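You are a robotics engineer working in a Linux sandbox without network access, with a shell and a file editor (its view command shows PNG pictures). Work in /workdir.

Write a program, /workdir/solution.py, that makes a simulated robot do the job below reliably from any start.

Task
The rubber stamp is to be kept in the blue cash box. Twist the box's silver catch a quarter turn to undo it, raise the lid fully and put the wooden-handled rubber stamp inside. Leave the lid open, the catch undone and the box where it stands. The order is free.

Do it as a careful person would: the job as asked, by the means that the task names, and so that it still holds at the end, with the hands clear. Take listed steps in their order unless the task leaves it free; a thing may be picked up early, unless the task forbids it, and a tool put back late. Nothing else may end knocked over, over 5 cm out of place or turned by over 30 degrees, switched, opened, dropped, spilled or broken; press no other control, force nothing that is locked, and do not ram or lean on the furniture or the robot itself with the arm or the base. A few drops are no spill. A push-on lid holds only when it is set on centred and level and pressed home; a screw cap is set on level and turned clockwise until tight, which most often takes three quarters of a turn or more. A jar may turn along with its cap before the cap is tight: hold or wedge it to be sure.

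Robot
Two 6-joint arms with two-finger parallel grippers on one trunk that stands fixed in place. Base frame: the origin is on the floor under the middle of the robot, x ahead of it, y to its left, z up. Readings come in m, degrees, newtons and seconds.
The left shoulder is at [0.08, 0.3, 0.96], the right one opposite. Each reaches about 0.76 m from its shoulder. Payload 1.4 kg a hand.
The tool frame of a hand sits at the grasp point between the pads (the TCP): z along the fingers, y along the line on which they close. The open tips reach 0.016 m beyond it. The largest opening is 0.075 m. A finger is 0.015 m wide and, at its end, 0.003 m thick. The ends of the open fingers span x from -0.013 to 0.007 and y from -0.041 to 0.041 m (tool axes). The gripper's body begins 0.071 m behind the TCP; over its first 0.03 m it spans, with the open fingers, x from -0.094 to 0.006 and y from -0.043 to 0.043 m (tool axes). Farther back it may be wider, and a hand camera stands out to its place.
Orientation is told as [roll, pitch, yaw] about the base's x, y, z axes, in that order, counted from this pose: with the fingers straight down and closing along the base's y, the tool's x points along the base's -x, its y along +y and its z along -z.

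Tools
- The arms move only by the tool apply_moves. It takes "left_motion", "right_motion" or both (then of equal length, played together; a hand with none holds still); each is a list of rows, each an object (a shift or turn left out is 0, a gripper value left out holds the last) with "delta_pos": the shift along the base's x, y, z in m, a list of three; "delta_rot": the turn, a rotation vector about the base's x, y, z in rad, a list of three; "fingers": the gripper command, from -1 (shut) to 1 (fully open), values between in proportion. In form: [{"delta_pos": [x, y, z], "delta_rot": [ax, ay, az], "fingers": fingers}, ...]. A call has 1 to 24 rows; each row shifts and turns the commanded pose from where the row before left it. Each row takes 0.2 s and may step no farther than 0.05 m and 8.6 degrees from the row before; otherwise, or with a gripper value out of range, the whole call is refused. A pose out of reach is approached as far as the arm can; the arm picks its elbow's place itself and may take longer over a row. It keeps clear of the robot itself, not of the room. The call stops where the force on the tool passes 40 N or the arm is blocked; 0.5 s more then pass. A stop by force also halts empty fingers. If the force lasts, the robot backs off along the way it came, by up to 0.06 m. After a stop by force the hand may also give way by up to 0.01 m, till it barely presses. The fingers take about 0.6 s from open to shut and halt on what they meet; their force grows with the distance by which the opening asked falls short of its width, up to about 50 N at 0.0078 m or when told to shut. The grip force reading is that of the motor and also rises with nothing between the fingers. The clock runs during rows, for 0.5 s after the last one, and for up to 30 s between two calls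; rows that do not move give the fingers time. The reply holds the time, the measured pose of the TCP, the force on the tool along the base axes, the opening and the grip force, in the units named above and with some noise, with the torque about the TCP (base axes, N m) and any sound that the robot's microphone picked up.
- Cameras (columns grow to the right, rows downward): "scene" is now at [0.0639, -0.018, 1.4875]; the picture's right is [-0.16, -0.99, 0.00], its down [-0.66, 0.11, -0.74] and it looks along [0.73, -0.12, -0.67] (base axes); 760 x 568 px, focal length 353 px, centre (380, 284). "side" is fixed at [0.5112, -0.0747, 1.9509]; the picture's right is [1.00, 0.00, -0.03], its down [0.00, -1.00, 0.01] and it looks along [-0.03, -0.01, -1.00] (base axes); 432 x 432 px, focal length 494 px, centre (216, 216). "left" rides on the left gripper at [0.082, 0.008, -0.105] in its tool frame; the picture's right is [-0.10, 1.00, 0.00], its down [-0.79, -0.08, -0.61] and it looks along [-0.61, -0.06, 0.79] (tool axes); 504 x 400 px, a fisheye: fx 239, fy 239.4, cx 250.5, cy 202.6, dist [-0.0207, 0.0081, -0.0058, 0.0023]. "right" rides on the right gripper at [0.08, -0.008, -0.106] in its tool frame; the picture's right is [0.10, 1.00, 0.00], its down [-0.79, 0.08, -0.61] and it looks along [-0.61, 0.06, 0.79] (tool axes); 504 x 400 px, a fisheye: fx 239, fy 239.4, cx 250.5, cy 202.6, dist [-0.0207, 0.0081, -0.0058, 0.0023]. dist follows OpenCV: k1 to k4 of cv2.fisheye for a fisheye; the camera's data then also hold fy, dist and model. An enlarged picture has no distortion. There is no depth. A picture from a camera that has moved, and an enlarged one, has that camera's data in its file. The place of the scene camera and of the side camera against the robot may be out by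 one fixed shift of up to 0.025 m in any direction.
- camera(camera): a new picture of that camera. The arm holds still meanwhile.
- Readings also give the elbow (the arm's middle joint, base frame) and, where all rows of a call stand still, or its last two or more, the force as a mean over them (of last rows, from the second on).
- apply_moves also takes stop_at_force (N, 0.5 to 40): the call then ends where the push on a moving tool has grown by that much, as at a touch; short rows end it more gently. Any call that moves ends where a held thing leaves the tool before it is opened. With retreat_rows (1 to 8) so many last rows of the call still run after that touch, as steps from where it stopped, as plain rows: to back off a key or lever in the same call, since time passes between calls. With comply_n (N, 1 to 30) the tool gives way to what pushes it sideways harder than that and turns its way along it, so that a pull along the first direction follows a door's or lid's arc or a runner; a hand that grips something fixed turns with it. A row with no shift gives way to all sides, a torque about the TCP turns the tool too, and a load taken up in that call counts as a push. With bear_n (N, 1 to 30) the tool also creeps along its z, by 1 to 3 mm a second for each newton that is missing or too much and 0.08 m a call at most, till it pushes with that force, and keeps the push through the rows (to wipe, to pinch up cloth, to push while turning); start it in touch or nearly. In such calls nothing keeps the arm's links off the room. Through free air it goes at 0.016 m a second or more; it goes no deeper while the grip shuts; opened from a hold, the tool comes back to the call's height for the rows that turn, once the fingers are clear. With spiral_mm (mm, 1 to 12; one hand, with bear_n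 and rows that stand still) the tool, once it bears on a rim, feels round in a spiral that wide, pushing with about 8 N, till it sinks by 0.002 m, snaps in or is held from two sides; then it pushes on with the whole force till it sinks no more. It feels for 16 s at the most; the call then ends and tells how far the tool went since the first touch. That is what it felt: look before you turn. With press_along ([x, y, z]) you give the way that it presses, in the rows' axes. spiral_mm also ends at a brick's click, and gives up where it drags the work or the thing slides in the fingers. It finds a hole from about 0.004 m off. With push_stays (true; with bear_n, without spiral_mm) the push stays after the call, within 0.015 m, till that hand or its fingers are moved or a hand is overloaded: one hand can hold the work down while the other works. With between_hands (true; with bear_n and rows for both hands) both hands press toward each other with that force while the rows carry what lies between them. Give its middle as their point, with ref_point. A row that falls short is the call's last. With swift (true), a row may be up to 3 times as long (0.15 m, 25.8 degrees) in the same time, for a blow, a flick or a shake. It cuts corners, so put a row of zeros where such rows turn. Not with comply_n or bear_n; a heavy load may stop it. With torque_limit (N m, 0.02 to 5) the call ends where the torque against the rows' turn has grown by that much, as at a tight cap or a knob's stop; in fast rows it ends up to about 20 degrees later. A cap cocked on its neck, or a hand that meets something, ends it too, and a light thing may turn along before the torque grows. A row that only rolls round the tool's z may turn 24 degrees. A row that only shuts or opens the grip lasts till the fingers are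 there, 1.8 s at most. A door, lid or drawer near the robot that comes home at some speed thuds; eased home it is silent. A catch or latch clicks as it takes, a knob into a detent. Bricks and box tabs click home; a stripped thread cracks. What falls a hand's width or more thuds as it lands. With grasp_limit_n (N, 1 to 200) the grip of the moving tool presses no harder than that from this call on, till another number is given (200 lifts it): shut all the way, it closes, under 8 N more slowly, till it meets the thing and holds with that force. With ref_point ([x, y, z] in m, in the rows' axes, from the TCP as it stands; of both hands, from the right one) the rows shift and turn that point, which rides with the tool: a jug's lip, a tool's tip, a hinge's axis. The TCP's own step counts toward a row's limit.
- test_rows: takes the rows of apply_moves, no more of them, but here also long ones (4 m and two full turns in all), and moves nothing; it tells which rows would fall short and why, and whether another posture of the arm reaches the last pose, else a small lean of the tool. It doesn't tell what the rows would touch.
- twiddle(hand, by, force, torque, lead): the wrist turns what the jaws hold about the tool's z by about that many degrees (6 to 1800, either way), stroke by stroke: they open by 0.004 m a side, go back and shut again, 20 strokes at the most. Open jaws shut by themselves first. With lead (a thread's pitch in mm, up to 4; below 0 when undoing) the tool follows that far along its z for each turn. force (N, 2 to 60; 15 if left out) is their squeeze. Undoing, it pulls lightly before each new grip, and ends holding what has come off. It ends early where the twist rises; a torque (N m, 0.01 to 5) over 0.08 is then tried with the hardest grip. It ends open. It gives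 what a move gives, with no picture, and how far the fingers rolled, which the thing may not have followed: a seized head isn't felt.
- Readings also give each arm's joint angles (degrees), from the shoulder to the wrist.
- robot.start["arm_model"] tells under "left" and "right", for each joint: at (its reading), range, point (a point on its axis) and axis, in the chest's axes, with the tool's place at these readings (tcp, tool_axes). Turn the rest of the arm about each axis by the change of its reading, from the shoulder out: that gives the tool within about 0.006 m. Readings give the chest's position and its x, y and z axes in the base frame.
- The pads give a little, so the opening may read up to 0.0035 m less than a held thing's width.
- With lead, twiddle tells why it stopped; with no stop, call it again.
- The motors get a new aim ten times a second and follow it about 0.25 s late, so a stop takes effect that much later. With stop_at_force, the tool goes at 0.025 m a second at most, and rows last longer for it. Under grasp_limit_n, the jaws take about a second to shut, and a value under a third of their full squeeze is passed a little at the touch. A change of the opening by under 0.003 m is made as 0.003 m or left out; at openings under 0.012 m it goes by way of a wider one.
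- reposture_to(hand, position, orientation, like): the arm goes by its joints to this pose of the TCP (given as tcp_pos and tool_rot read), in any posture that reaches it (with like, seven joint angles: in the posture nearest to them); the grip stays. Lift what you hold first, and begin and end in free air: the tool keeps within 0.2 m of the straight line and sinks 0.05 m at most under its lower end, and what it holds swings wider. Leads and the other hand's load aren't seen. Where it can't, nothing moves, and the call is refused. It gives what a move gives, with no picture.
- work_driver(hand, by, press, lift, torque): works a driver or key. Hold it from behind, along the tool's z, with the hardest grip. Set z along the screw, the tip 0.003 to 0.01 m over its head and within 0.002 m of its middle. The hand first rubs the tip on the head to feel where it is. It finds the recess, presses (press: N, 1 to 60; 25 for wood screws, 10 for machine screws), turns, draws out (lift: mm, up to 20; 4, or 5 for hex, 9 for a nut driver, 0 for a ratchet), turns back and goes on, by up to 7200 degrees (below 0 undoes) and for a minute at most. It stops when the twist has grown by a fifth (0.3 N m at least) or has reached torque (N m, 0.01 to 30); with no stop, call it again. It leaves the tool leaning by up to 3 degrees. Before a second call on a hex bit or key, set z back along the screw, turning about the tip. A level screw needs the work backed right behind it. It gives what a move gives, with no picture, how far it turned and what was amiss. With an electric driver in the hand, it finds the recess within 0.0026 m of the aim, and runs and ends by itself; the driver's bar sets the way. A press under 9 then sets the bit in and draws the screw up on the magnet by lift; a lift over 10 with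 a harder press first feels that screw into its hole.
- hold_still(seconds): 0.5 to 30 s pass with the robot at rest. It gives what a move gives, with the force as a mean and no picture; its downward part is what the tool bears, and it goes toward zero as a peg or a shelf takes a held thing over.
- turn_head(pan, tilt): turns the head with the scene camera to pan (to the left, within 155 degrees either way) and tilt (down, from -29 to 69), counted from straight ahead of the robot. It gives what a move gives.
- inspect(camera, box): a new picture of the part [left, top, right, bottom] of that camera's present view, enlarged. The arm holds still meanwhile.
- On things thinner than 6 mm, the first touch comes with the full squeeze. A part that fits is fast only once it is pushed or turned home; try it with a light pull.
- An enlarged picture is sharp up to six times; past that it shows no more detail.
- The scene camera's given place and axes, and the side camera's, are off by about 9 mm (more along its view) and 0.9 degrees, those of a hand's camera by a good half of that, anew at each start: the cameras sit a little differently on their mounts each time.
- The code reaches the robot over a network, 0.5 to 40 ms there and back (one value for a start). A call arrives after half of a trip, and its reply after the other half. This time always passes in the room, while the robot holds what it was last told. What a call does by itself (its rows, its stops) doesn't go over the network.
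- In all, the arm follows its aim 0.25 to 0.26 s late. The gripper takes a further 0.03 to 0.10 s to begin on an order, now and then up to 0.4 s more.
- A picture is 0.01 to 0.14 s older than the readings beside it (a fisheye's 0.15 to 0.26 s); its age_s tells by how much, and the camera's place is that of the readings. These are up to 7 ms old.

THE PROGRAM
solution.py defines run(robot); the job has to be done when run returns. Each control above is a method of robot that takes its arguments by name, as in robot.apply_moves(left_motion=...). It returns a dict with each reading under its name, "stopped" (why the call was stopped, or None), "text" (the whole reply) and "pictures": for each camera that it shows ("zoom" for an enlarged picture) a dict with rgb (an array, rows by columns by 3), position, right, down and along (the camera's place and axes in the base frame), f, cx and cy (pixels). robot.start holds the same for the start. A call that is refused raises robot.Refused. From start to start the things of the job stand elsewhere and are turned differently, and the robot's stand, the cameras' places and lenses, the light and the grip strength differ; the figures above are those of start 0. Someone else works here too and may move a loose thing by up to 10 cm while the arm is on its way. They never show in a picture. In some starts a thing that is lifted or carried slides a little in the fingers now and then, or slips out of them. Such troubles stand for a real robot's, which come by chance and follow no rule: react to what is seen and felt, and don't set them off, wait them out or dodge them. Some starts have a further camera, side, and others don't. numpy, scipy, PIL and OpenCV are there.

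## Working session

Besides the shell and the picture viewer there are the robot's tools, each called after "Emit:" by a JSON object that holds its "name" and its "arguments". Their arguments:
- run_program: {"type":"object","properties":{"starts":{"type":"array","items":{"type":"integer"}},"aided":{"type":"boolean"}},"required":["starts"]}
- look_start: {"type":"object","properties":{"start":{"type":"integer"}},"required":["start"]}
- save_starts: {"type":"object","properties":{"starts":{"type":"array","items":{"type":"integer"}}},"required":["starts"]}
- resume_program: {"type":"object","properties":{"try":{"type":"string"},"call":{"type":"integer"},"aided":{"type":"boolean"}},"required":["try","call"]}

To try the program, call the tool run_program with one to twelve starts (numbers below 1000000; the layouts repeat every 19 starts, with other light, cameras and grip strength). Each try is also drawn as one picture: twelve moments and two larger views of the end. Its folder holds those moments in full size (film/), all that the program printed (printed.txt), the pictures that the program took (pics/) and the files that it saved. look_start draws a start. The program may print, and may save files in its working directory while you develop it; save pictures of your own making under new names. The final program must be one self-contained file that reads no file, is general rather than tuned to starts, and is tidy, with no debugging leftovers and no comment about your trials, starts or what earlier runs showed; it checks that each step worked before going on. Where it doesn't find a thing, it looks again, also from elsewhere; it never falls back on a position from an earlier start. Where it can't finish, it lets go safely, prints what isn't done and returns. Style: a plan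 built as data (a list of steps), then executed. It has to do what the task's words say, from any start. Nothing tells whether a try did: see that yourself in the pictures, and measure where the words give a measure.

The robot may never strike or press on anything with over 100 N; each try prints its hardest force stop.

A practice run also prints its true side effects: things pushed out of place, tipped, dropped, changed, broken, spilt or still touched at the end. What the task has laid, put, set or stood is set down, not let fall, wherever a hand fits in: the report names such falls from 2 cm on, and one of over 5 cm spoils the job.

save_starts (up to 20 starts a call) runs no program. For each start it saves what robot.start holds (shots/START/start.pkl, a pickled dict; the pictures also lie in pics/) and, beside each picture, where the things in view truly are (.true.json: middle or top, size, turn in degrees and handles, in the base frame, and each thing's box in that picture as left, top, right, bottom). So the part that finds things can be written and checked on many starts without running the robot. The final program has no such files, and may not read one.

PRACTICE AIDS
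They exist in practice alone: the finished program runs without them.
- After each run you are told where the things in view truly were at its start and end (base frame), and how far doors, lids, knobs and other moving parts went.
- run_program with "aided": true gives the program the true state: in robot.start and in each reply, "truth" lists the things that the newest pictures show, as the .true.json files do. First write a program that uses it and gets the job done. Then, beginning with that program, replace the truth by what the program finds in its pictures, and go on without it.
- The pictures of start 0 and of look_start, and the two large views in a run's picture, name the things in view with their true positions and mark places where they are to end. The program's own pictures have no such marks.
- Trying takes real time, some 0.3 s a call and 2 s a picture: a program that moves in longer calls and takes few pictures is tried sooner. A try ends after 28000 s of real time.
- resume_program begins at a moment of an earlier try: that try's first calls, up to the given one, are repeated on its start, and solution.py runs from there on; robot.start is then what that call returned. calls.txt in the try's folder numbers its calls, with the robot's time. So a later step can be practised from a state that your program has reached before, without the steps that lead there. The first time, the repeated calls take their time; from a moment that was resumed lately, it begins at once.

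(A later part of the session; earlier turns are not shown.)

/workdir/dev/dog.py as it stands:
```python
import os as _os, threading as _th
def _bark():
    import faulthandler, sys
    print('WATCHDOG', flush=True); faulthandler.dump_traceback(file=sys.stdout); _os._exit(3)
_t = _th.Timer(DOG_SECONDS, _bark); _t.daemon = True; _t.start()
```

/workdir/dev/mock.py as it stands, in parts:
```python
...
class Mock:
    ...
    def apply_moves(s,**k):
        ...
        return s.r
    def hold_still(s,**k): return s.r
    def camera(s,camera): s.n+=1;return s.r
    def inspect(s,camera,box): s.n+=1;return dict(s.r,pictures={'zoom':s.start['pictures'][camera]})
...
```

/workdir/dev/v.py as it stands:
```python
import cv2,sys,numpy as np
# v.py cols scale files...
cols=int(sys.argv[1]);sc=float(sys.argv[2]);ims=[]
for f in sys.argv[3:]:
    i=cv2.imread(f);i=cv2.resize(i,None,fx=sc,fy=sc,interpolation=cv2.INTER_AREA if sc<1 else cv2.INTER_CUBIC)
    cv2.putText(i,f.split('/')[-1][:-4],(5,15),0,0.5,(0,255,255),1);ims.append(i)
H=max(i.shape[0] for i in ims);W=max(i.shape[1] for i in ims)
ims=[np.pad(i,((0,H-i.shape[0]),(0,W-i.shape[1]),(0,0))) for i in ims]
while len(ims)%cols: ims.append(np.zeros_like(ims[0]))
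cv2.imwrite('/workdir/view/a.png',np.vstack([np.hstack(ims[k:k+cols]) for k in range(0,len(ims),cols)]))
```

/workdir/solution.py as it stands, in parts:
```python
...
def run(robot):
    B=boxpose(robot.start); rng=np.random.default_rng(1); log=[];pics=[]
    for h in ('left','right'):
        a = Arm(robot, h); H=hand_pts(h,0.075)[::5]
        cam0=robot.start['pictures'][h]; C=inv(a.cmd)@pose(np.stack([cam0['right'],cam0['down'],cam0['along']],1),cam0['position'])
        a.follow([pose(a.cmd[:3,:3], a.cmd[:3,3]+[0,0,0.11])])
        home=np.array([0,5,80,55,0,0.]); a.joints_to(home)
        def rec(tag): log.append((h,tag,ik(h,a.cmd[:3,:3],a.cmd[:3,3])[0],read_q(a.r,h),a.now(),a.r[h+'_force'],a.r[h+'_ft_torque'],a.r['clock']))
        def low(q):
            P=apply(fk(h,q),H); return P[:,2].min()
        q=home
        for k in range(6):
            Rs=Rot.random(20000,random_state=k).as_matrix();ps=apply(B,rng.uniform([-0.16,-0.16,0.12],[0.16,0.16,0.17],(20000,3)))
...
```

```bash
mkdir -p /workdir/src; cd /workdir/src; cat > a_kin.py <<'E'
import itertools

import cv2
import numpy as np
from scipy.ndimage import gaussian_filter1d, map_coordinates
from scipy.optimize import least_squares
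from scipy.spatial.transform import Rotation

MM = 1e-3
X, Y, Z = np.eye(3)


class Trouble(Exception):
    """A step did not work out; the message says why."""


# ---------------------------------------------------------------- poses

def rot(axis, degrees):
    return Rotation.from_rotvec(np.multiply.outer(np.radians(degrees), axis)).as_matrix()


def pose(R=np.eye(3), p=np.zeros(3)):
    p = np.asarray(p, float)
    T = np.zeros(np.broadcast_shapes(R.shape[:-2], p.shape[:-1]) + (4, 4))
    T[..., :3, :3], T[..., :3, 3], T[..., 3, 3] = R, p, 1
    return T


def inv(T):
    return np.linalg.inv(T)


def apply(T, points):
    """Points carried by one pose, or by each of a stack of poses."""
    points = np.asarray(points, float)
    moved = points @ np.swapaxes(T[..., :3, :3], -1, -2)
    return moved + (T[..., :3, 3] if points.ndim == 1 else T[..., None, :3, 3])


def turn_about(point, R):
    return pose(R, point - R @ point)


def twist(x, about):
    """The small motion x (shift, rotation vector) about a point."""
    return pose(p=x[:3]) @ turn_about(about, Rotation.from_rotvec(x[3:]).as_matrix())


def difference(A, B):
    """Shift and rotation vector that lead from pose B to pose A."""
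    return np.r_[A[:3, 3] - B[:3, 3], Rotation.from_matrix(A[:3, :3] @ B[:3, :3].T).as_rotvec()]


def unit(v):
    return v / np.linalg.norm(v, axis=-1, keepdims=True)


def ramp(a, low, high):
    return np.clip((a - low) / (high - low), 0, 1)


# ---------------------------------------------------------------- the arms

SHOULDER = {'left': np.array([0.06, 0.3, 0.96]), 'right': np.array([0.06, -0.3, 0.96])}
UPPER_ARM, FOREARM, WRIST, PALM = 0.264, np.array([0.245, 0, 0.06]), 0.074, np.array([0.044, 0, 0.1663])
Q_LOW, Q_HIGH = np.array([-148, -88, 14, -88, -88, -118.]), np.array([148, 118, 175, 88, 88, 118.])


def chain(hand, q):
    """Tool pose, the joints' places and the wrist link's axes at joint angles q (degrees)."""
    q = np.asarray(q, float)
    R = rot(Z, q[..., 0])
    joints = [SHOULDER[hand] + R @ (0.02 * X)]
    for angle, link in ((q[..., 1], UPPER_ARM * Z), (q[..., 2] - 90, FOREARM), (q[..., 3], WRIST * X)):
        R = R @ rot(Y, angle)
        joints.append(joints[-1] + R @ link)
    tool = R @ rot(Z, q[..., 4]) @ rot(X, q[..., 5]) @ rot(Y, 90)
    return pose(tool, joints[-1] + tool @ PALM), joints, R


def fk(hand, q):
    return chain(hand, q)[0]


def ik(hand, T):
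    """Joint angles for tool poses; past the arm's reach the elbow angle falls below its limit."""
    x, y, z = T[..., :3, 0], T[..., :3, 1], T[..., :3, 2]
    w = T[..., :3, 3] - T[..., :3, :3] @ PALM - SHOULDER[hand]
    swing = np.arctan2(w[..., 1], w[..., 0])
    c, s = np.cos(swing), np.sin(swing)
    pitch = np.arctan2(-z[..., 2], c * z[..., 0] + s * z[..., 1])
    out = np.hypot(w[..., 0], w[..., 1]) - 0.02 - WRIST * np.cos(pitch)
    height = w[..., 2] + WRIST * np.sin(pitch)
    span, fore = np.hypot(out, height), np.linalg.norm(FOREARM)
    bend = np.arccos(np.clip((span ** 2 - UPPER_ARM ** 2 - fore ** 2) / (2 * UPPER_ARM * fore), -1, 1))
    lean = np.arctan2(out, height) - np.arctan2(fore * np.sin(bend), UPPER_ARM + fore * np.cos(bend))
    elbow = bend + np.arctan2(FOREARM[2], FOREARM[0])
    up = np.stack([c * np.sin(pitch), s * np.sin(pitch), np.cos(pitch)], -1)
    q = np.degrees(np.stack([swing, lean, elbow, pitch - lean - elbow + np.pi / 2,
                             np.arcsin(np.clip(c * z[..., 1] - s * z[..., 0], -1, 1)),
                             np.arctan2(np.sum(y * up, -1), -np.sum(x * up, -1))], -1))
    q = (q + 180) % 360 - 180
    q[..., 2] -= np.maximum(span - UPPER_ARM - fore, 0) / MM
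    return q


def joint_room(q):
    """Degrees to the nearest joint limit; a nearly straight elbow counts for less."""
    return np.minimum(q - Q_LOW - [0, 0, 8, 0, 0, 0], Q_HIGH - q).min(-1)

E
cat > b_shapes.py <<'E'

# ---------------------------------------------------------------- shapes

def block(*bounds):
    """An upright cuboid as its low and high corner, from x, y and z bounds in mm."""
    return np.reshape(bounds, (3, 2)).T * MM


def distance(points, cuboid):
    """Signed distance from points to a cuboid."""
    d = np.abs(points - cuboid.mean(0)) - (cuboid[1] - cuboid[0]) / 2
    return np.linalg.norm(np.maximum(d, 0), axis=-1) + np.minimum(d.max(-1), 0)


def surface(cuboid, step):
    axes = [np.linspace(a, b, int((b - a) / step) + 2) for a, b in cuboid.T]
    grid = np.stack(np.meshgrid(*axes, indexing='ij'), -1).reshape(-1, 3)
    return grid[((grid == cuboid[0]) | (grid == cuboid[1])).any(1)]


# The box's frame lies under its middle; the catch is on its -x face and the hinge on its +x face.
TABLE_Z = 0.9
SHUT_BOX, TRAY, LID = block(-85, 85, -125, 125, 0, 80), block(-85, 85, -125, 125, 0, 55), block(-85, 85, -125, 125, 55, 80)
TAB, PIN = block(-100, -85, -95, -41, 59, 65), block(-97, -85, -2.5, 2.5, 58, 63)
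WING = block(-112, -93, -2.5, 2.5, 16, 42)
HOOK = [block(-92.5, -89.5, -8, 13, 22, 36), block(-92.5, -89.5, 7, 13, 36, 66), block(-92.5, -89.5, -7, 13, 66, 72)]
HINGE, CATCH_PIVOT = np.array([87, 0, 55]) * MM, np.array([-91, 0, 29]) * MM
LID_OPEN, CATCH_UNDONE = 105, 90


def lid_pose(angle):
    return turn_about(HINGE, rot(Y, angle))


def catch_pose(angle):
    return turn_about(CATCH_PIVOT, rot(-X, angle))


FULL_OPENING, TIP_Z = 0.075, 0.016


def finger_outline():
    """Points on the finger that lies on the +y side of the shut gripper."""
    points = []
    for z in (16, 13, 10, 6, 2, -3, -8, -14, -21, -28, -36, -45, -54, -64):
        back = np.interp(-z, [-16, 0, 14, 34, 46, 53], [-6, -20, -34, -55, -75, -97])
        front, thick = np.interp(-z, [-16, 64], [5, 8]), np.interp(-z, [-16, 0, 10, 52], [3, 5, 7.5, 22])
        points += itertools.product(np.linspace(back, front, 3 if z > -20 else 5), (0, thick), [z])
    return np.array(points) * MM


FINGER = finger_outline()
GRIPPER_BODY = block(-100, 8, -43, 43, -90, -64)


def finger_points(opening):
    one = FINGER + opening / 2 * Y
    return np.vstack([one, one * [1, -1, 1]])

E
cat > c_view.py <<'E'

# ---------------------------------------------------------------- pictures

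class View:
    """A picture with its lens; pose is the camera's place in the base frame."""

    def __init__(self, picture):
        self.rgb = cv2.GaussianBlur(picture['rgb'].astype(np.float32), (0, 0), 0.7)
        u, _, vt = np.linalg.svd(np.stack([picture['right'], picture['down'], picture['along']], 1))
        self.pose = pose(u @ vt, picture['position'])
        self.focal = np.array([picture['f'], picture.get('fy', picture['f'])])
        self.centre = np.array([picture['cx'], picture['cy']]) - 0.5
        self.fisheye = np.r_[picture['dist'][::-1], 1] if picture.get('model') == 'fisheye' else None
        self.blue = 2 * np.log((self.rgb[..., 2] + 6) / (self.rgb[..., 1] + 6))
        self.light = np.log(self.rgb.mean(2) + 8)
        self.hidden = np.zeros(self.light.shape, np.float32)

    def project(self, points):
        """Pixels of points given in the camera's frame."""
        if self.fisheye is None:
            scale = 1 / np.maximum(points[..., 2], MM)
        else:
            r = np.hypot(points[..., 0], points[..., 1]) + 1e-9
            angle = np.arctan2(r, points[..., 2])
            scale = angle * np.polyval(self.fisheye, angle ** 2) / r
        return self.centre + self.focal * points[..., :2] * scale[..., None]

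    def rays(self, pixels):
        """Unit rays in the camera's frame."""
        m = (np.asarray(pixels, float) - self.centre) / self.focal
        r = np.linalg.norm(m, axis=-1, keepdims=True) + 1e-9
        angle = np.arctan(r)
        for _ in range(0 if self.fisheye is None else 6):
            angle = r / np.polyval(self.fisheye, angle ** 2)
        return np.concatenate([m / r * np.sin(angle), np.cos(angle)], -1)

    @staticmethod
    def at(image, pixels):
        return map_coordinates(image, [pixels[..., 1], pixels[..., 0]], order=1, mode='nearest')

    def shows(self, pixels):
        size = np.array(self.light.shape[::-1])
        inside = np.all((pixels > 3) & (pixels < size - 4), -1) & (self.at(self.hidden, pixels) < 0.1)
        if self.fisheye is not None:
            inside &= np.linalg.norm(pixels - self.centre, axis=-1) < size[0] / 2 - 5
        return inside

    def hide(self, points, grow):
        """Marks what lies behind a convex body (points in the camera's frame) as unseen."""
        hull = cv2.convexHull(np.clip(self.project(points), -4000, 4000).astype(np.int32))
        cv2.fillConvexPoly(self.hidden, hull, 1)
        cv2.polylines(self.hidden, [hull], True, 1, 2 * grow)


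def cuboid_edges(cuboid, step=0.005):
    """Points along the twelve edges, each with its tangent and the normals of the two faces there."""
    rows, axes = [], np.eye(3)
    for a, i, j in ((0, 1, 2), (1, 2, 0), (2, 0, 1)):
        for t in np.arange(cuboid[0, a] + 0.004, cuboid[1, a] - 0.003, step):
            for u, v in itertools.product((0, 1), repeat=2):
                point = t * axes[a] + cuboid[u, i] * axes[i] + cuboid[v, j] * axes[j]
                rows.append([point, axes[a], (2 * u - 1) * axes[i], (2 * v - 1) * axes[j]])
    return np.array(rows)


def edge_candidates(view, M, edges, reach):
    """Looks across each visible model edge for the outline or a crease of a blue body."""
    points = apply(M, edges[:, 0])
    tangent, first, second = (edges[:, k] @ M[:3, :3].T for k in (1, 2, 3))
    sight = unit(points)
    facing = np.stack([np.sum(first * sight, 1), np.sum(second * sight, 1)])
    pixels = view.project(points)
    use = (facing.min(0) < 0) & view.shows(pixels) & (sight[:, 2] > 0.3)
    points, pixels, outline = points[use], pixels[use], facing.max(0)[use] > -0.02
    along = unit(view.project(points + MM * tangent[use]) - pixels)
    normal = along[:, ::-1] * [1, -1]
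    normal *= np.sign(np.sum(normal * (view.project(points + MM * (first + second)[use]) - pixels), 1))[:, None]
    steps = np.arange(-reach - 4, reach + 4.1, 0.5)
    grid = pixels[:, None] + steps[:, None] * normal[:, None]
    blue, light = (np.mean([view.at(image, grid + k * along[:, None]) for k in (-1.5, 0, 1.5)], 0)
                   for image in (view.blue, view.light))
    slope = 6 * np.hypot(gaussian_filter1d(light, 1.2, order=1), 0.4 * gaussian_filter1d(blue, 1.2, order=1))
    before, after = np.roll(slope, 1, 1), np.roll(slope, -1, 1)
    inner, outer = (np.roll(gaussian_filter1d(blue, 2), k, 1) for k in (6, -6))
    as_outline = ramp(inner - outer, 0.15, 0.6) * ramp(inner, -0.9, -0.4) * ramp(-outer, -0.1, 0.35)
    as_crease = 0.6 * ramp(np.minimum(inner, outer), -0.7, -0.3) * ramp(np.maximum(inner, outer), -0.1, 0.2)
    weight = ramp(slope, 0.06, 0.3) * np.where(outline[:, None], as_outline, as_crease)
    weight *= (slope >= np.maximum(before, after)) & view.shows(grid) & (np.abs(steps) <= reach)
    offset = steps + np.clip(0.25 * (before - after) / np.minimum(before - 2 * slope + after, -1e-6), -0.5, 0.5)
    best = np.argsort(-weight, axis=1)[:, :4]
    return edges[use, 0], pixels, normal, np.take_along_axis(offset, best, 1), np.take_along_axis(weight, best, 1), outline


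def fit_edges(view, place, spread, edges):
    """Fits x so that the edges, put into the camera's frame by place(x), lie on the picture's.

    spread is how far x may be from zero. Returns x, its covariance and the share of the outline that was found.
    """
    x, random = np.zeros(len(spread)), np.random.default_rng(0)
    for reach, widths, tries in ((50, (16, 11, 8, 5, 3), 40), (16, (6, 4, 3, 2, 1.5), 13),
                                 (5, (2, 1.2, 0.8), 1), (3, (0.8, 0.6, 0.6), 1)):
        points, pixels, normal, offset, weight, outline = edge_candidates(view, place(x), edges, reach)
        if outline.sum() < 20:
            return x, np.diag(spread ** 2), 0
        J = np.stack([np.sum((view.project(apply(place(x + 1e-5 * e), points)) - pixels) * normal, 1) / 1e-5
                      for e in np.eye(len(x))], 1)
        moves = random.normal(size=(tries, len(x))) * spread * reach / 70
        moves[0] = 0
        for width in np.repeat(widths, 3):
            gap = offset - (moves @ J.T)[..., None]
            vote = weight * np.exp(-0.5 * (gap / width) ** 2)
            total = vote.sum(2)
            trust = total / (total + 0.1) / (3 * width) ** 2
            pull = trust * (vote * gap).sum(2) / (total + 1e-9)
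            stiffness = (trust[:, None] * J.T) @ J + np.diag(spread ** -2)
            moves += np.linalg.solve(stiffness, (pull @ J - (x + moves) / spread ** 2)[..., None])[..., 0]
        best = np.argmax(vote.max(2).sum(1) - np.sum(((x + moves) / spread) ** 2, 1))
        x = x + moves[best]
    return x, np.linalg.inv(stiffness[best]), np.mean(total[best, outline] > 0.1)


def find_fingertips(view):
    """The pixels of the two open fingertips, which stand dark against the room; None if unclear."""
    grey = view.rgb.mean(2)
    rows, columns = grey.shape
    room = np.median(grey[rows // 4:rows // 2, columns // 3:2 * columns // 3])
    tips = []
    for half in (slice(0, columns // 2), slice(columns // 2, columns)):
        part = grey[:, half]
        finger = np.percentile(part[rows // 2:3 * rows // 4], 8)
        _, labels, stats, _ = cv2.connectedComponentsWithStats((part < (room + finger) / 2).astype(np.uint8))
        if finger > 0.7 * room or len(stats) < 2:
            return None
        v, u = np.nonzero(labels == 1 + np.argmax(stats[1:, cv2.CC_STAT_AREA]))
        if v.min() < rows // 6 or np.sum(v < v.min() + 20) > 550:
            return None
        tips.append([half.start + u[v < v.min() + 3].mean(), v.min()])
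    return np.array(tips)

E
cat > d_arm.py <<'E'

# ---------------------------------------------------------------- moving an arm

FRICTION_LAG = np.array([0.17, 0.55, 0.4, 0.25, 0.3, 0.22])
JOINT_ERROR = np.array([1, 1.5, 1.5, 2, 2, 4.])
TIP_ZOOM = [160, 130, 350, 280]


class Arm:
    """One arm. Joint angles are true ones: the readings plus the errors that its camera has shown."""

    def __init__(self, robot, hand):
        self.robot, self.hand = robot, hand
        self.error, self.error_cov = np.zeros(6), np.diag(JOINT_ERROR ** 2)
        self.sag = np.zeros(6)
        self.take(robot.start)
        self.aim = self.read_pose
        self.eye = inv(View(robot.start['pictures'][hand]).pose) @ self.read_pose

    def take(self, reply):
        self.reply = reply
        R = Rotation.from_euler('xyz', reply[self.hand + '_tool_rot'], degrees=True).as_matrix() @ rot(Y, 180)
        self.read_pose = pose(R, reply[self.hand + '_tcp_pos'])
        self.read_q = ik(self.hand, self.read_pose)
        self.opening = reply[self.hand + '_opening']

    @property
    def q(self):
        return self.read_q + self.error

    @property
    def tool(self):
        return fk(self.hand, self.q)

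    def send(self, aims, step=0.04, **options):
        """Leads the commanded pose through the aims; False if the arm was stopped or fell short."""
        rows, last = [], self.aim
        for aim in aims:
            d = difference(aim, last)
            n = 1 + int(max(np.linalg.norm(d[:3]) / step, np.degrees(np.linalg.norm(d[3:])) / 8))
            rows += [{'delta_pos': (d[:3] / n).tolist(), 'delta_rot': (d[3:] / n).tolist()}] * n
            last = aim
        for i in range(0, len(rows), 24):
            self.take(self.robot.apply_moves(**{self.hand + '_motion': rows[i:i + 24]}, **options))
            if self.reply['stopped'] or 'out of reach' in self.reply['text']:
                self.aim = self.read_pose
                return False
        self.aim = last
        return True

    def anchor(self):
        """Sets the commanded pose outright, so that it is known."""
        angles = Rotation.from_matrix(self.aim[:3, :3] @ rot(Y, 180)).as_euler('xyz', degrees=True)
        self.take(self.robot.reposture_to(hand=self.hand, position=self.aim[:3, 3].tolist(), orientation=angles.tolist()))

    def move(self, *path, pace=4.0, **options):
        """Goes through these joint angles, by at most pace degrees a row."""
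        qs = [ik(self.hand, self.aim)]
        for q in path:
            q = np.clip(q - self.error, Q_LOW + [1, 1, 3, 1, 1, 1], Q_HIGH - 1)
            qs += list(np.linspace(qs[-1], q, 2 + int(np.abs(q - qs[-1]).max() / pace))[1:])
        return self.send(fk(self.hand, np.array(qs[1:])), **options)

    def creep(self, tool, tries=1, within=0.8 * MM, learn=True):
        """A short, exact move, which makes up for the joints' friction and sag."""
        goal = ik(self.hand, tool)
        for _ in range(tries):
            self.move(goal + self.sag + FRICTION_LAG * np.clip((goal - self.q) / 0.2, -1, 1), pace=1.5)
            if learn:
                self.sag = np.clip(self.sag + 0.6 * (goal - self.q), -1.5, 1.5)
            if np.linalg.norm(self.tool[:3, 3] - tool[:3, 3]) < within:
                break

    def grip(self, opening, **options):
        rows = [{'fingers': 2 * opening / FULL_OPENING - 1}]
        self.take(self.robot.apply_moves(**{self.hand + '_motion': rows}, **options))

    def view(self, zoom=None):
        """A picture from the hand's camera, with the hand itself marked as hiding what is behind it."""
        if zoom is None:
            self.take(self.robot.camera(camera=self.hand))
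        else:
            self.take(self.robot.inspect(camera=self.hand, box=zoom))
        view = View(self.reply['pictures']['zoom' if zoom else self.hand])
        for part in np.split(finger_points(self.opening), 2) + [surface(block(-100, 8, -60, 60, -90, -62), 0.02)]:
            view.hide(apply(self.eye, part), 5)
        return view

    def calibrate(self):
        """Finds from the open fingertips how the camera sits on the hand."""
        view = self.view(TIP_ZOOM)
        seen = find_fingertips(view)
        if seen is None:
            return False
        tips = np.array([[5 * MM, side * (self.opening / 2 + 1.5 * MM), TIP_Z] for side in (-1, 1)])

        def misfit(x):
            pixels = view.project(apply(twist(x, np.zeros(3)) @ self.eye, tips))
            return np.r_[(pixels - seen).ravel() / 0.5, x[:3] / 0.005, x[3:] / 0.01]

        fit = least_squares(misfit, np.zeros(6))
        if fit.cost < 20:
            self.eye = twist(fit.x, np.zeros(3)) @ self.eye
        return fit.cost < 20

E
cat > /workdir/dev/build.sh <<'E'
#!/bin/bash
# build.sh seconds test.py  -> dev build with watchdog
cd /workdir/src; (echo "DOG_SECONDS=$1"; cat ../dev/dog.py; cat [a-y]_*.py; cat ../dev/$2) > ../solution.py
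E
chmod +x /workdir/dev/build.sh
cat > /workdir/dev/aid.py <<'E'
import pickle
np.set_printoptions(precision=1,suppress=True,linewidth=200,floatmode='fixed',sign=' ')
TR={}
def truth(r):
    TR.update({t['name']:t for t in r.get('truth',[])}); return TR
def boxpose(r):
    T=truth(r); b=T['cash box']; c=T['cash box catch']; l=T['cash box lid']
    d=np.array(l['pivot'])-c['pivot']
    return pose(rot(Z,np.degrees(np.arctan2(d[1],d[0]))),b['centre'][:2]+[b['foot_top_z'][0]])
def state(r):
    T=truth(r)
    return [T[k].get('now',T[k]['centre'][:2]) for k in ('cash box catch','cash box lid','cash box')]
def frame(z,x):
    z=unit(np.array(z,float));x=np.array(x,float);x=unit(x-z*(x@z))
    return np.stack([x,np.cross(z,x),z],1)
def sounds(r): return [l for l in r['text'].split('\n') if 'sound' in l.lower() or 'heard' in l or 'micro' in l]
E
cat > /workdir/dev/t6.py <<'E'
exec(open('/workdir/dev/aid.py').read()) if False else None
READY=np.array([0,0,85,35,0,0.])
EDG=cuboid_edges(SHUT_BOX)
def look(a,B,learn=True):
    v=a.view(); M0=a.eye@inv(a.tool)@B; sp=np.r_[[0.012]*3,[0.07]*3]
    place=lambda x:twist(x,a.eye[:3,3])@M0
    x,cov,fr=fit_edges(v,place,sp,EDG); M=place(x)
    Tt=B@inv(M)@a.eye
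    if learn and fr>0.75:
        J=np.stack([difference(fk(a.hand,a.q+0.01*e),a.tool)/0.01 for e in np.eye(6)],1)
        N=np.diag(np.r_[[0.002]*3,[0.009]*3]**2); P=a.error_cov+np.eye(6)*0.3**2
        K=P@J.T@inv(J@P@J.T+N); a.error=a.error+K@difference(Tt,a.tool); a.error_cov=P-K@J@P
    print('look %.2f'%fr,'sd',np.sqrt(np.diag(cov))[:3]*1e3,'res',difference(Tt,a.tool)[:3]*1e3,np.degrees(difference(Tt,a.tool)[3:]),'err',a.error,'tip in box',apply(inv(B)@Tt,TIP_Z*Z)*1e3)
    return pose(p=a.tool[:3,3]-Tt[:3,3])@B
def run(robot):
    B0=boxpose(robot.start); a=Arm(robot,'left')
    a.send([pose(p=[0,0,0.11])@a.aim]); a.move(READY)
    print('pre',ik('left',a.aim)-a.read_q); a.anchor(); print(a.reply['text']); print('post',ik('left',a.aim)-a.read_q)
    print('cal',a.calibrate(),inv(a.eye)[:3,3]*1e3); a.grip(0)
    R=frame([0.7,0,-0.7],[-1,0,0]); B=B0
    def at(p): return B@pose(R,np.array(p)*MM-R[:,2]*TIP_Z)
    def log(tag):
        print(tag,apply(inv(B)@a.tool,TIP_Z*Z)*1e3,'lag',ik('left',a.aim)-a.read_q,a.reply['left_force'],state(a.reply),sounds(a.reply))
    def go(p,**k): a.creep(at(p),**k); log(np.array(p))
    a.move(ik('left',at([-140,-18,120]))); B=look(a,B0)
    go([-105,-18,80],tries=2); B=look(a,B0)
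    go([-92,-18,69],tries=3); B=look(a,B0); a.view(TIP_ZOOM)
    go([-89,-16,69],tries=3)
    for t in range(-15,101,6):
        r=np.interp(t,[10,40],[40,36])
        go([-89,r*np.sin(np.radians(t)),29+r*np.cos(np.radians(t))],learn=False)
        if t in (15,51): a.view(TIP_ZOOM)
    a.view(TIP_ZOOM)
    go([-100,36,45]);go([-130,20,80]); B=look(a,boxpose(a.reply)); a.view(TIP_ZOOM)
    # lid: pinch the tab
    R=frame([0.95,0,-0.3],[0,0,1])
    a.move(ik('left',at([-125,-68,52]))); log('pre'); B=look(a,boxpose(a.reply))
    go([-110,-68,48],tries=2); go([-89,-68,46],tries=2); a.view()
    p0=np.array([-89,-68,51])*MM
    for t in (0,2,4,6,8,11,14,17,20,25,30):
        R=frame([0.95,0,-0.3+t/60],[0,0,1])
        go(apply(lid_pose(t),p0)/MM,learn=False)
    a.view()
    for t in (28,25,22):
        go(apply(lid_pose(t),p0)/MM,learn=False)
    a.take(robot.hold_still(seconds=2)); log('hold')
E
cd /workdir/dev; sed -i 1d t6.py; cat aid.py t6.py > /tmp/t.py; cp /tmp/t.py tt.py; ./build.sh 400 tt.py; sed -i 's/    def hold_still/    def reposture_to(s,**k): return s.r\n    def hold_still/' mock.py; OMP_NUM_THREADS=1 timeout 100 python3 mock.py 6 | tail -8
```

```text
[-79.8 -68.0 111.4] [ -76.6 -107.2   86.7] lag [-0.0 -0.0 -0.0  0.0  0.0 -0.0] [-0.3, 0.1, 0.6] [0.0, -0.0, [0.591, 0.09]] []
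[-74.2 -68.0 125.8] [ -69.8 -104.1  105.5] lag [-0.0 -0.0  0.0  0.0  0.0 -0.0] [-0.3, 0.1, 0.6] [0.0, -0.0, [0.591, 0.09]] []
[-67.4 -68.0 139.5] [ -62.4 -101.1  122.7] lag [-0.0 -0.0  0.0  0.0  0.0 -0.0] [-0.3, 0.1, 0.6] [0.0, -0.0, [0.591, 0.09]] []
[-70.3 -68.0 134.1] [ -67.7 -100.8  115.7] lag [-0.0 -0.0  0.0  0.0  0.0 -0.0] [-0.3, 0.1, 0.6] [0.0, -0.0, [0.591, 0.09]] []
[-74.2 -68.0 125.8] [ -69.7 -103.4   95.5] lag [-0.0 -0.0  0.0  0.0  0.0 -0.0] [-0.3, 0.1, 0.6] [0.0, -0.0, [0.591, 0.09]] []
[-77.7 -68.0 117.2] [ -71.7 -105.6   82.0] lag [-0.0 -0.0  0.0  0.0  0.0 -0.0] [-0.3, 0.1, 0.6] [0.0, -0.0, [0.591, 0.09]] []
hold [ -71.7 -105.6   82.0] lag [-0.0 -0.0  0.0  0.0  0.0 -0.0] [-0.3, 0.1, 0.6] [0.0, -0.0, [0.591, 0.09]] []
mock ok 6 73 calls
```

```bash
cd /workdir/dev; python3 - <<'E'
s=open('t6.py').read()
s=s.replace("R=frame([0.95,0,-0.3],[0,0,1])","R=frame([0.85,-0.45,-0.25],[-0.4,-1,0])").replace("R=frame([0.95,0,-0.3+t/60],[0,0,1])","R=frame([0.85,-0.45,-0.25+t/60],[-0.4,-1,0])")
s=s.replace("a.reply['left_force']","'room %.0f'%joint_room(a.q),a.reply['left_force']").replace("[-110,-68,48]","[-110,-68,50]").replace("[-89,-68,46]","[-91,-68,50]").replace("[-89,-68,51]","[-91,-68,56]")
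open('t6.py','w').write(s)
E
cat aid.py t6.py > tt.py; ./build.sh 400 tt.py; OMP_NUM_THREADS=1 timeout 100 python3 mock.py 6 | grep -o "room [-0-9]*" | tr '\n' ' '
```

```text
room 40 room 45 room 50 room 51 room 51 room 52 room 52 room 53 room 53 room 54 room 55 room 56 room 57 room 58 room 59 room 60 room 60 room 61 room 62 room 62 room 63 room 62 room 63 room 61 room 51 room 22 room 22 room 23 room 24 room 24 room 25 room 25 room 26 room 24 room 20 room 16 room 13 room 7 room 2 room 1 room 1 room 1 room 1 
```

```bash
cd /workdir/dev; sed -i 's/-0.25+t\/60/-0.25/' t6.py; cat aid.py t6.py > tt.py; ./build.sh 400 tt.py; OMP_NUM_THREADS=1 timeout 100 python3 mock.py 6 | grep -o "room [-0-9]*" | tr '\n' ' '
```

```text
room 40 room 45 room 50 room 51 room 51 room 52 room 52 room 53 room 53 room 54 room 55 room 56 room 57 room 58 room 59 room 60 room 60 room 61 room 62 room 62 room 63 room 62 room 63 room 61 room 51 room 22 room 22 room 23 room 24 room 23 room 24 room 23 room 24 room 23 room 24 room 23 room 24 room 24 room 24 room 24 room 24 room 24 room 24 
```

Emit:
{"name": "run_program", "arguments": {"starts": [6], "aided": true}}

```text
start 6: the program crashed; ended at 5 s after 4 calls; force stops 0; side effects: none; picture: runs/010_start6/film.png
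truly, at the start (base frame, m): cash box catch middle [0.495, 0.079, 0.937], turned to 0.0 degrees (shut 0.0, open 90.0); cash box lid middle [0.587, 0.087, 0.976], turned to -0.0 degrees (shut 0.0, open 105.0); rubber stamp middle [0.584, -0.161, 0.939], turned 138.0 degrees; cash box middle [0.591, 0.09, 0.927], turned 8.0 degrees; stock card middle [0.57, 0.34, 0.9], turned -90.0 degrees; top side drawer unit drawer middle [0.712, 0.15, 0.773], slid to 0.0 (shut 0.0, open 0.475); ink pad middle [0.76, 0.25, 0.908], turned 0.0 degrees; coin middle [0.78, -0.24, 0.901], turned 60.0 degrees; coin middle [0.78, -0.2, 0.901], turned 30.0 degrees; coin middle [0.78, -0.16, 0.901], turned 0.0 degrees; microfibre cloth middle [0.701, -0.579, 0.903], its own corners [[0.531, -0.745, 0.903], [0.855, -0.747, 0.904], [0.863, -0.424, 0.903], [0.54, -0.422, 0.905]], 100% lying open; second side drawer unit drawer middle [0.712, 0.15, 0.619], slid to 0.0 (shut 0.0, open 0.475); side cupboard door middle [0.515, -0.452, 0.485], turned to 0.0 degrees (shut 0.0, open 108.0)
truly, at the end (base frame, m): cash box catch middle [0.495, 0.079, 0.937], turned to 0.0 degrees (shut 0.0, open 90.0); cash box lid middle [0.587, 0.087, 0.976], turned to -0.0 degrees (shut 0.0, open 105.0); rubber stamp middle [0.584, -0.161, 0.939], turned 138.0 degrees; cash box middle [0.591, 0.09, 0.927], turned 8.0 degrees; stock card middle [0.57, 0.34, 0.9], turned -90.0 degrees; ink pad middle [0.76, 0.25, 0.908], turned 0.0 degrees; coin middle [0.78, -0.24, 0.901], turned 60.0 degrees; coin middle [0.78, -0.2, 0.901], turned 30.0 degrees; coin middle [0.78, -0.16, 0.901], turned 0.0 degrees; microfibre cloth middle [0.701, -0.579, 0.903], its own corners [[0.531, -0.745, 0.903], [0.855, -0.747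, 0.904], [0.863, -0.424, 0.903], [0.54, -0.422, 0.905]], 100% lying open; side cupboard door middle [0.515, -0.452, 0.485], turned to 0.0 degrees (shut 0.0, open 108.0); top side drawer unit drawer middle [0.712, 0.15, 0.773], slid to 0.0 (shut 0.0, open 0.475)
truly, parts that move: cash box catch turns from 0 (shut) to 90 (open) degrees: 0 at the start, 0 to 0 on the way, 0 at the end; cash box lid turns from 0 (shut) to 105 (open) degrees: -0 at the start, -0 to -0 on the way, -0 at the end; top side drawer unit drawer slides from 0 (shut) to 475 (open) mm: 0 at the start, 0 to 0 on the way, 0 at the end; second side drawer unit drawer slides from 0 (shut) to 475 (open) mm: 0 at the start, 0 to 0 on the way, 0 at the end; side cupboard door turns from 0 (shut) to 108 (open) degrees: 0 at the start, 0 to 0 on the way, 0 at the end
pre [-0.0 -0.6  0.3 -0.6 -0.2 -0.3]
clock: 5.0
left_tcp_pos: [0.5057, 0.3009, 1.1425]
left_tool_rot: [0.7, -59.1, -0.5]
left_force: [2.4, 0.8, -0.1]
left_ft_torque: [0.05, 0.04, 0.0]
left_opening: 0.075
left_grip_force: 0.1
left_joint angles: [0.0, 0.6, 0.0, 84.8, 35.5, 90.2, -0.3]
left_elbow: [0.083, 0.3, 1.2241]
right_tcp_pos: [0.3995, -0.298, 0.8842]
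right_tool_rot: [0.3, -0.5, 0.5]
right_force: [-0.5, -0.7, 0.0]
right_ft_torque: [-0.01, 0.0, -0.01]
right_opening: 0.075
right_grip_force: 0.0
right_joint angles: [0.3, 26.8, 0.0, 93.2, 59.5, 89.7, -0.2]
right_elbow: [0.1991, -0.2989, 1.1961]
chest position: [-0.0, -0.0, 0.9599]
chest axes: [[1.0, 0.0, 0.0], [0.0, 1.0, 0.0], [0.0, 0.0, 1.0]]
head pan, tilt: [-6.3, 38.6]
post [ 0.0 -0.6  0.3 -0.5 -0.3 -0.2]
Traceback (most recent call last):
  File "solution.py", line 454, in run
    print('cal',a.calibrate(),inv(a.eye)[:3,3]*1e3); a.grip(0)
                ~~~~~~~~~~~^^
  File "solution.py", line 406, in calibrate
    view = self.view(TIP_ZOOM)
  File "solution.py", line 398, in view
    self.take(self.robot.inspect(camera=self.hand, box=zoom))
    ~~~~~~~~~^^^^^^^^^^^^^^^^^^^^^^^^^^^^^^^^^^^^^^^^^^^^^^^^
  File "solution.py", line 337, in take
    R = Rotation.from_euler('xyz', reply[self.hand + '_tool_rot'], degrees=True).as_matrix() @ rot(Y, 180)
                                   ~~~~~^^^^^^^^^^^^^^^^^^^^^^^^^
KeyError: 'left_tool_rot'
```

```bash
cd /workdir/src; python3 - <<'E'
s=open('d_arm.py').read()
s=s.replace("""        if zoom is None:
            self.take(self.robot.camera(camera=self.hand))
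        else:
            self.take(self.robot.inspect(camera=self.hand, box=zoom))
        view = View(self.reply['pictures']['zoom' if zoom else self.hand])
""","""        view = take_picture(self.robot, self.hand, zoom)
""")
open('d_arm.py','w').write(s)
s=open('c_view.py').read()
s=s.replace("def cuboid_edges(","""def take_picture(robot, camera, zoom=None):
    if zoom is None:
        return View(robot.camera(camera=camera)['pictures'][camera])
    return View(robot.inspect(camera=camera, box=[int(v) for v in zoom])['pictures']['zoom'])


def cuboid_edges(""")
open('c_view.py','w').write(s)
E
cd ../dev; sed -i "s/print(a.reply\['text'\]); //" t6.py; cat aid.py t6.py > tt.py; ./build.sh 400 tt.py
```

```text
(no output)
```

Emit:
{"name": "run_program", "arguments": {"starts": [6], "aided": true}}

```text
start 6: the program ran to its end; ended at 58 s after 67 calls; force stops 0; side effects: none; picture: runs/011_start6/film.png
truly, at the start (base frame, m): cash box catch middle [0.495, 0.079, 0.937], turned to 0.0 degrees (shut 0.0, open 90.0); cash box lid middle [0.587, 0.087, 0.976], turned to -0.0 degrees (shut 0.0, open 105.0); rubber stamp middle [0.584, -0.161, 0.939], turned 138.0 degrees; cash box middle [0.591, 0.09, 0.927], turned 8.0 degrees; stock card middle [0.57, 0.34, 0.9], turned -90.0 degrees; top side drawer unit drawer middle [0.712, 0.15, 0.773], slid to 0.0 (shut 0.0, open 0.475); ink pad middle [0.76, 0.25, 0.908], turned 0.0 degrees; coin middle [0.78, -0.24, 0.901], turned 60.0 degrees; coin middle [0.78, -0.2, 0.901], turned 30.0 degrees; coin middle [0.78, -0.16, 0.901], turned 0.0 degrees; microfibre cloth middle [0.701, -0.579, 0.903], its own corners [[0.531, -0.745, 0.903], [0.855, -0.747, 0.904], [0.863, -0.424,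 0.903], [0.54, -0.422, 0.905]], 100% lying open; second side drawer unit drawer middle [0.712, 0.15, 0.619], slid to 0.0 (shut 0.0, open 0.475); side cupboard door middle [0.515, -0.452, 0.485], turned to 0.0 degrees (shut 0.0, open 108.0)
truly, at the end (base frame, m): cash box catch middle [0.514, 0.1, 0.936], turned to 9.5 degrees (shut 0.0, open 90.0); cash box lid middle [0.606, 0.102, 0.976], turned to -0.0 degrees (shut 0.0, open 105.0); rubber stamp middle [0.584, -0.161, 0.939], turned 138.0 degrees; cash box middle [0.61, 0.105, 0.927], turned 5.0 degrees; stock card middle [0.57, 0.34, 0.9], turned -90.0 degrees; ink pad middle [0.76, 0.25, 0.908], turned 0.0 degrees; top side drawer unit drawer middle [0.712, 0.15, 0.773], slid to 0.0 (shut 0.0, open 0.475); coin middle [0.78, -0.16, 0.901], turned 0.0 degrees; coin middle [0.78, -0.24, 0.901], turned 60.0 degrees; coin middle [0.78, -0.2, 0.901], turned 30.0 degrees; microfibre cloth middle [0.701, -0.579, 0.903], its own corners [[0.531, -0.745, 0.903], [0.855, -0.747, 0.904], [0.863, -0.424, 0.903], [0.54, -0.422, 0.905]], 100% lying open; side cupboard door middle [0.515, -0.452, 0.485], turned to 0.0 degrees (shut 0.0, open 108.0)
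truly, parts that move: cash box catch turns from 0 (shut) to 90 (open) degrees: 0 at the start, 0 to 9.5 on the way, 9.5 at the end; cash box lid turns from 0 (shut) to 105 (open) degrees: -0 at the start, -0 to 0.5 on the way, -0 at the end; top side drawer unit drawer slides from 0 (shut) to 475 (open) mm: 0 at the start, 0 to 0 on the way, 0 at the end; second side drawer unit drawer slides from 0 (shut) to 475 (open) mm: 0 at the start, 0 to 0 on the way, 0 at the end; side cupboard door turns from 0 (shut) to 108 (open) degrees: 0 at the start, 0 to 0 on the way, 0 at the end
7   79.5]
pre [-125.3  -68.9   54.5] lag [ 0.3  0.2 -0.1  0.3 -0.4 -0.2] room 27 [2.3, -1.5, 0.4] [9.1, -0.0, [0.593, 0.109]] []
look 1.00 sd [ 4.0  2.3  2.6] res [ 1.5  0.3 -0.2] [ 0.3 -0.0 -0.6] err [ 0.9 -0.4  0.7  0.5 -1.8 -5.7] tip in box [-127.2  -68.2   53.5]
[-110  -68   50] [-109.4  -67.3   48.9] lag [ 0.1 -0.3  0.1 -0.0 -0.2 -0.3] room 27 [-0.5, -0.2, -0.1] [9.1, -0.0, [0.593, 0.109]] []
[-91 -68  50] [-92.6 -68.1  47.3] lag [ 0.4 -0.2 -0.7 -0.5  0.2  0.1] room 27 [-3.7, 1.3, -0.3] [9.1, -0.0, [0.593, 0.109]] []
[-91.0 -68.0  56.0] [-92.3 -66.7  47.5] lag [ 0.0 -1.3 -0.8 -0.6  0.8 -0.2] room 27 [-0.7, -1.0, -3.7] [9.1, -0.0, [0.593, 0.109]] []
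[-90.9 -68.0  62.2] [-93.6 -67.5  48.1] lag [ 0.2 -1.5 -0.7 -1.5  0.6 -0.2] room 27 [3.1, -1.1, -6.4] [9.1, -0.0, [0.593, 0.109]] []
[-90.5 -68.0  68.4] [-93.9 -65.9  49.4] lag [ 0.2 -1.7 -0.9 -2.1  0.4 -0.2] room 27 [-0.7, -1.3, -3.2] [9.1, 0.4, [0.593, 0.109]] []
[-89.9 -68.0  74.6] [-95.1 -64.9  51.1] lag [ 0.0 -1.6 -1.1 -3.2  0.6 -0.2] room 27 [-0.7, -0.6, -9.0] [9.1, 0.5, [0.593, 0.109]] []
[-89.1 -68.0  80.8] [-95.7 -65.0  51.1] lag [ 0.1 -2.0 -1.3 -3.5  0.6 -0.2] room 27 [-2.3, 0.5, -6.2] [9.1, 0.5, [0.593, 0.109]] []
[-87.5 -68.0  89.9] [-97.6 -64.7  53.8] lag [ 0.3 -2.0 -1.8 -4.5  0.5 -0.2] room 27 [-1.1, -0.4, -6.7] [9.2, 0.5, [0.593, 0.109]] []
[-85.5 -68.0  99.0] [-97.8 -64.9  54.6] lag [ 0.5 -2.4 -1.9 -5.3  0.9 -0.3] room 28 [-1.4, -0.7, -7.7] [9.2, 0.5, [0.593, 0.109]] []
[-82.9 -68.0 108.0] [-97.9 -64.8  57.3] lag [ 0.6 -2.4 -2.2 -6.2  1.1 -0.8] room 28 [-1.6, -0.3, -9.5] [9.3, 0.5, [0.594, 0.108]] []
[-79.9 -68.0 116.8] [-97.2 -65.5  58.1] lag [ 0.8 -2.9 -2.5 -6.5  1.0 -0.9] room 28 [-2.4, -1.5, -8.6] [9.3, 0.5, [0.595, 0.108]] []
[-73.9 -68.0 131.1] [-90.0 -66.6  73.7] lag [ 0.9 -2.8 -2.4 -6.5  0.7 -0.8] room 28 [-1.1, -2.7, -8.9] [9.3, 0.5, [0.599, 0.107]] []
[-66.7 -68.0 144.9] [-68.3 -67.2 124.3] lag [ 0.2 -1.9 -0.4 -3.2  0.6 -0.8] room 28 [1.9, -0.7, -3.9] [9.5, -0.0, [0.61, 0.105]] []
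[-69.7 -68.0 139.4] [-66.8 -66.3 143.7] lag [-0.1 -0.7  0.6 -0.1  0.2 -0.2] room 28 [4.0, -1.2, -1.0] [9.5, -0.0, [0.61, 0.105]] []
[-73.9 -68.0 131.1] [-72.2 -67.1 134.8] lag [ 0.0  0.4  0.4 -0.2 -0.4 -0.0] room 27 [0.3, 0.7, -0.5] [9.5, -0.0, [0.61, 0.105]] []
[-77.7 -68.0 122.6] [-76.3 -66.8 124.6] lag [-0.1  0.4  0.4 -0.4 -0.2 -0.1] room 28 [-0.3, -0.2, 2.8] [9.5, -0.0, [0.61, 0.105]] []
hold [-76.4 -66.8 124.4] lag [-0.1  0.4  0.3 -0.4 -0.2 -0.1] room 28 [0.0, 1.1, 1.6] [9.5, -0.0, [0.61, 0.105]] []
```

```bash
cd /workdir/runs/011_start6; head -36 printed.txt | cut -c1-170; python3 ../../dev/v.py 3 1 pics/*zoom.png
```

```text
pre [-0.0 -0.6  0.3 -0.6 -0.2 -0.3]
post [ 0.0 -0.6  0.3 -0.5 -0.3 -0.2]
cal True [  84.6    7.6 -108.5]
look 0.99 sd [ 1.5  0.4  0.6] res [-0.3  0.9 -0.5] [-0.3 -0.0 -0.1] err [ 1.0 -0.7  0.8  0.5 -1.6 -5.7] tip in box [-143.1  -15.5  119.4]
[-105  -18   80] [-105.9  -19.1   78.1] lag [ 0.2  0.5 -0.1 -0.4 -0.4  0.4] room 47 [-3.1, 3.5, -1.3] [0.0, -0.0, [0.591, 0.09]] []
look 0.98 sd [ 1.1  0.3  0.5] res [-0.5 -0.3 -0.7] [-0.1 -0.1  0.1] err [ 0.8 -0.7  1.1  0.4 -1.5 -5.9] tip in box [-107.2  -21.2   76.5]
[-92 -18  69] [-92.4 -17.8  69.1] lag [ 0.0  0.7 -0.3  0.0  0.3 -0.1] room 49 [-1.3, 0.7, 0.1] [0.0, -0.0, [0.591, 0.09]] []
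look 0.97 sd [ 1.0  0.2  0.4] res [-0.3 -0.5 -0.4] [-0.0 -0.1 -0.0] err [ 0.7 -0.7  1.2  0.3 -1.6 -6.0] tip in box [-93.0 -19.3  68.8]
[-89 -16  69] [-92.2 -17.1  67.7] lag [ 0.7  0.2  0.1 -1.4  1.4  0.3] room 49 [-0.7, -1.5, 3.0] [0.0, -0.0, [0.591, 0.09]] []
[-89.0 -10.4  67.6] [-92.3  -8.3  58.6] lag [ 0.7 -1.0  0.0 -1.9  1.1  0.4] room 50 [2.4, -5.5, 2.1] [3.2, -0.0, [0.591, 0.09]] []
[-89.0  -6.3  68.5] [-92.5  -5.7  62.3] lag [ 0.8 -0.7  0.0 -1.8  0.7  0.7] room 51 [-3.1, -0.9, -1.0] [6.2, -0.0, [0.591, 0.09]] []
[-89.0  -2.1  68.9] [-92.3  -4.3  63.1] lag [ 0.9 -0.8  0.1 -1.5  1.0  0.7] room 51 [2.6, -6.2, 1.2] [8.0, -0.0, [0.591, 0.09]] []
[-89.0   2.1  68.9] [-92.3  -3.3  65.5] lag [ 1.2 -0.6  0.2 -1.0  1.6  0.7] room 52 [1.6, -6.2, 0.3] [8.3, -0.0, [0.591, 0.09]] []
[-89.0   6.3  68.5] [-92.3  -3.1  65.6] lag [ 1.2 -0.6  0.2 -0.5  2.4  0.9] room 53 [2.0, -6.7, 1.3] [8.4, -0.0, [0.591, 0.09]] []
[-89.0  10.2  67.0] [-92.3  -3.0  65.2] lag [ 1.4 -0.6  0.3 -0.1  2.9  1.1] room 54 [-4.8, -0.8, -2.5] [8.6, -0.0, [0.591, 0.09]] []
[-89.0  13.8  65.0] [-92.4  -2.5  65.3] lag [ 1.6 -0.5  0.4  0.6  3.2  1.2] room 55 [2.3, -7.7, 2.1] [8.8, -0.0, [0.591, 0.09]] []
[-89.0  17.1  62.6] [-92.2  -1.7  64.9] lag [ 1.7 -0.4  0.6  0.8  3.4  1.4] room 57 [4.4, -9.5, 3.3] [8.9, -0.0, [0.591, 0.09]] []
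[-89.0  20.1  60.0] [-90.5   1.3  65.0] lag [ 1.6 -0.2  0.5  1.2  3.4  1.3] room 58 [1.6, -7.0, 2.2] [9.0, -0.0, [0.593, 0.093]] []
[-89.0  22.7  57.1] [-90.2   1.8  64.1] lag [ 1.8 -0.1  1.0  1.0  3.4  1.4] room 59 [1.4, -6.9, 2.3] [9.1, -0.0, [0.593, 0.093]] []
[-89.0  25.5  54.5] [-89.5   3.5  61.5] lag [ 1.8 -0.3  1.0  1.3  3.3  1.6] room 60 [1.6, -6.4, 2.3] [9.1, -0.0, [0.594, 0.095]] []
[-89.0  28.0  51.7] [-85.0  12.4  59.1] lag [ 1.1 -0.4  1.0  1.4  3.0  1.2] room 61 [3.3, -6.3, 1.6] [9.1, -0.0, [0.598, 0.101]] []
[-89.0  30.2  48.6] [-84.9  12.7  59.0] lag [ 1.3 -0.1  1.1  1.6  2.8  1.2] room 62 [2.8, -7.2, 3.6] [9.1, -0.0, [0.598, 0.101]] []
[-89.0  32.1  45.3] [-84.9  12.2  54.2] lag [ 1.5  0.4  0.9  2.2  3.0  0.9] room 63 [-3.1, -3.6, 1.2] [9.1, -0.0, [0.598, 0.101]] []
[-89.0  33.6  41.9] [-84.9  12.2  54.0] lag [ 1.7  0.4  1.0  2.2  2.9  1.0] room 64 [1.5, -5.5, 3.5] [9.1, -0.0, [0.598, 0.101]] []
[-89.0  34.8  38.3] [-84.9  12.1  51.9] lag [ 1.8  1.0  1.4  1.9  2.7  1.1] room 64 [-0.5, -5.7, 5.6] [9.1, -0.0, [0.598, 0.102]] []
[-89.0  35.6  34.6] [-84.6  12.2  49.5] lag [ 1.8  1.1  1.6  1.9  2.8  1.2] room 64 [-0.9, -5.9, 5.8] [9.1, -0.0, [0.598, 0.102]] []
[-89.0  36.0  30.9] [-84.3  11.7  47.2] lag [ 1.8  1.2  1.5  2.1  3.0  1.0] room 64 [-1.2, -6.0, 5.8] [9.1, -0.0, [0.599, 0.102]] []
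[-89.0  36.0  27.1] [-84.1  11.6  47.1] lag [ 1.8  1.6  1.6  1.9  3.0  1.0] room 64 [-1.9, -5.0, 7.1] [9.1, -0.0, [0.599, 0.102]] []
[-89.0  35.6  23.4] [-84.1  11.5  46.8] lag [ 1.9  1.9  2.1  1.3  2.9  1.0] room 64 [-3.2, -5.4, 9.4] [9.1, -0.0, [0.599, 0.102]] []
[-100   36   45] [-91.1  23.6  48.2] lag [ 0.8 -0.9  0.4  3.0  2.0  0.3] room 62 [2.9, -4.4, -0.9] [9.1, -0.0, [0.592, 0.108]] []
[-130   20   80] [-128.2   31.3   78.8] lag [-0.4 -0.7 -0.3  0.2  0.5 -0.1] room 50 [0.2, 0.4, -2.3] [9.1, -0.0, [0.59, 0.109]] []
look 0.98 sd [ 1.3  0.3  0.5] res [ 0.5  0.2 -0.0] [ 0.0 -0.1  0.1] err [ 0.8 -0.7  1.1  0.2 -1.5 -6.0] tip in box [-128.6   -4.7   79.5]
pre [-125.3  -68.9   54.5] lag [ 0.3  0.2 -0.1  0.3 -0.4 -0.2] room 27 [2.3, -1.5, 0.4] [9.1, -0.0, [0.593, 0.109]] []
look 1.00 sd [ 4.0  2.3  2.6] res [ 1.5  0.3 -0.2] [ 0.3 -0.0 -0.6] err [ 0.9 -0.4  0.7  0.5 -1.8 -5.7] tip in box [-127.2  -68.2   53.5]
[-110  -68   50] [-109.4  -67.3   48.9] lag [ 0.1 -0.3  0.1 -0.0 -0.2 -0.3] room 27 [-0.5, -0.2, -0.1] [9.1, -0.0, [0.593, 0.109]] []
[-91 -68  50] [-92.6 -68.1  47.3] lag [ 0.4 -0.2 -0.7 -0.5  0.2  0.1] room 27 [-3.7, 1.3, -0.3] [9.1, -0.0, [0.593, 0.109]] []
```

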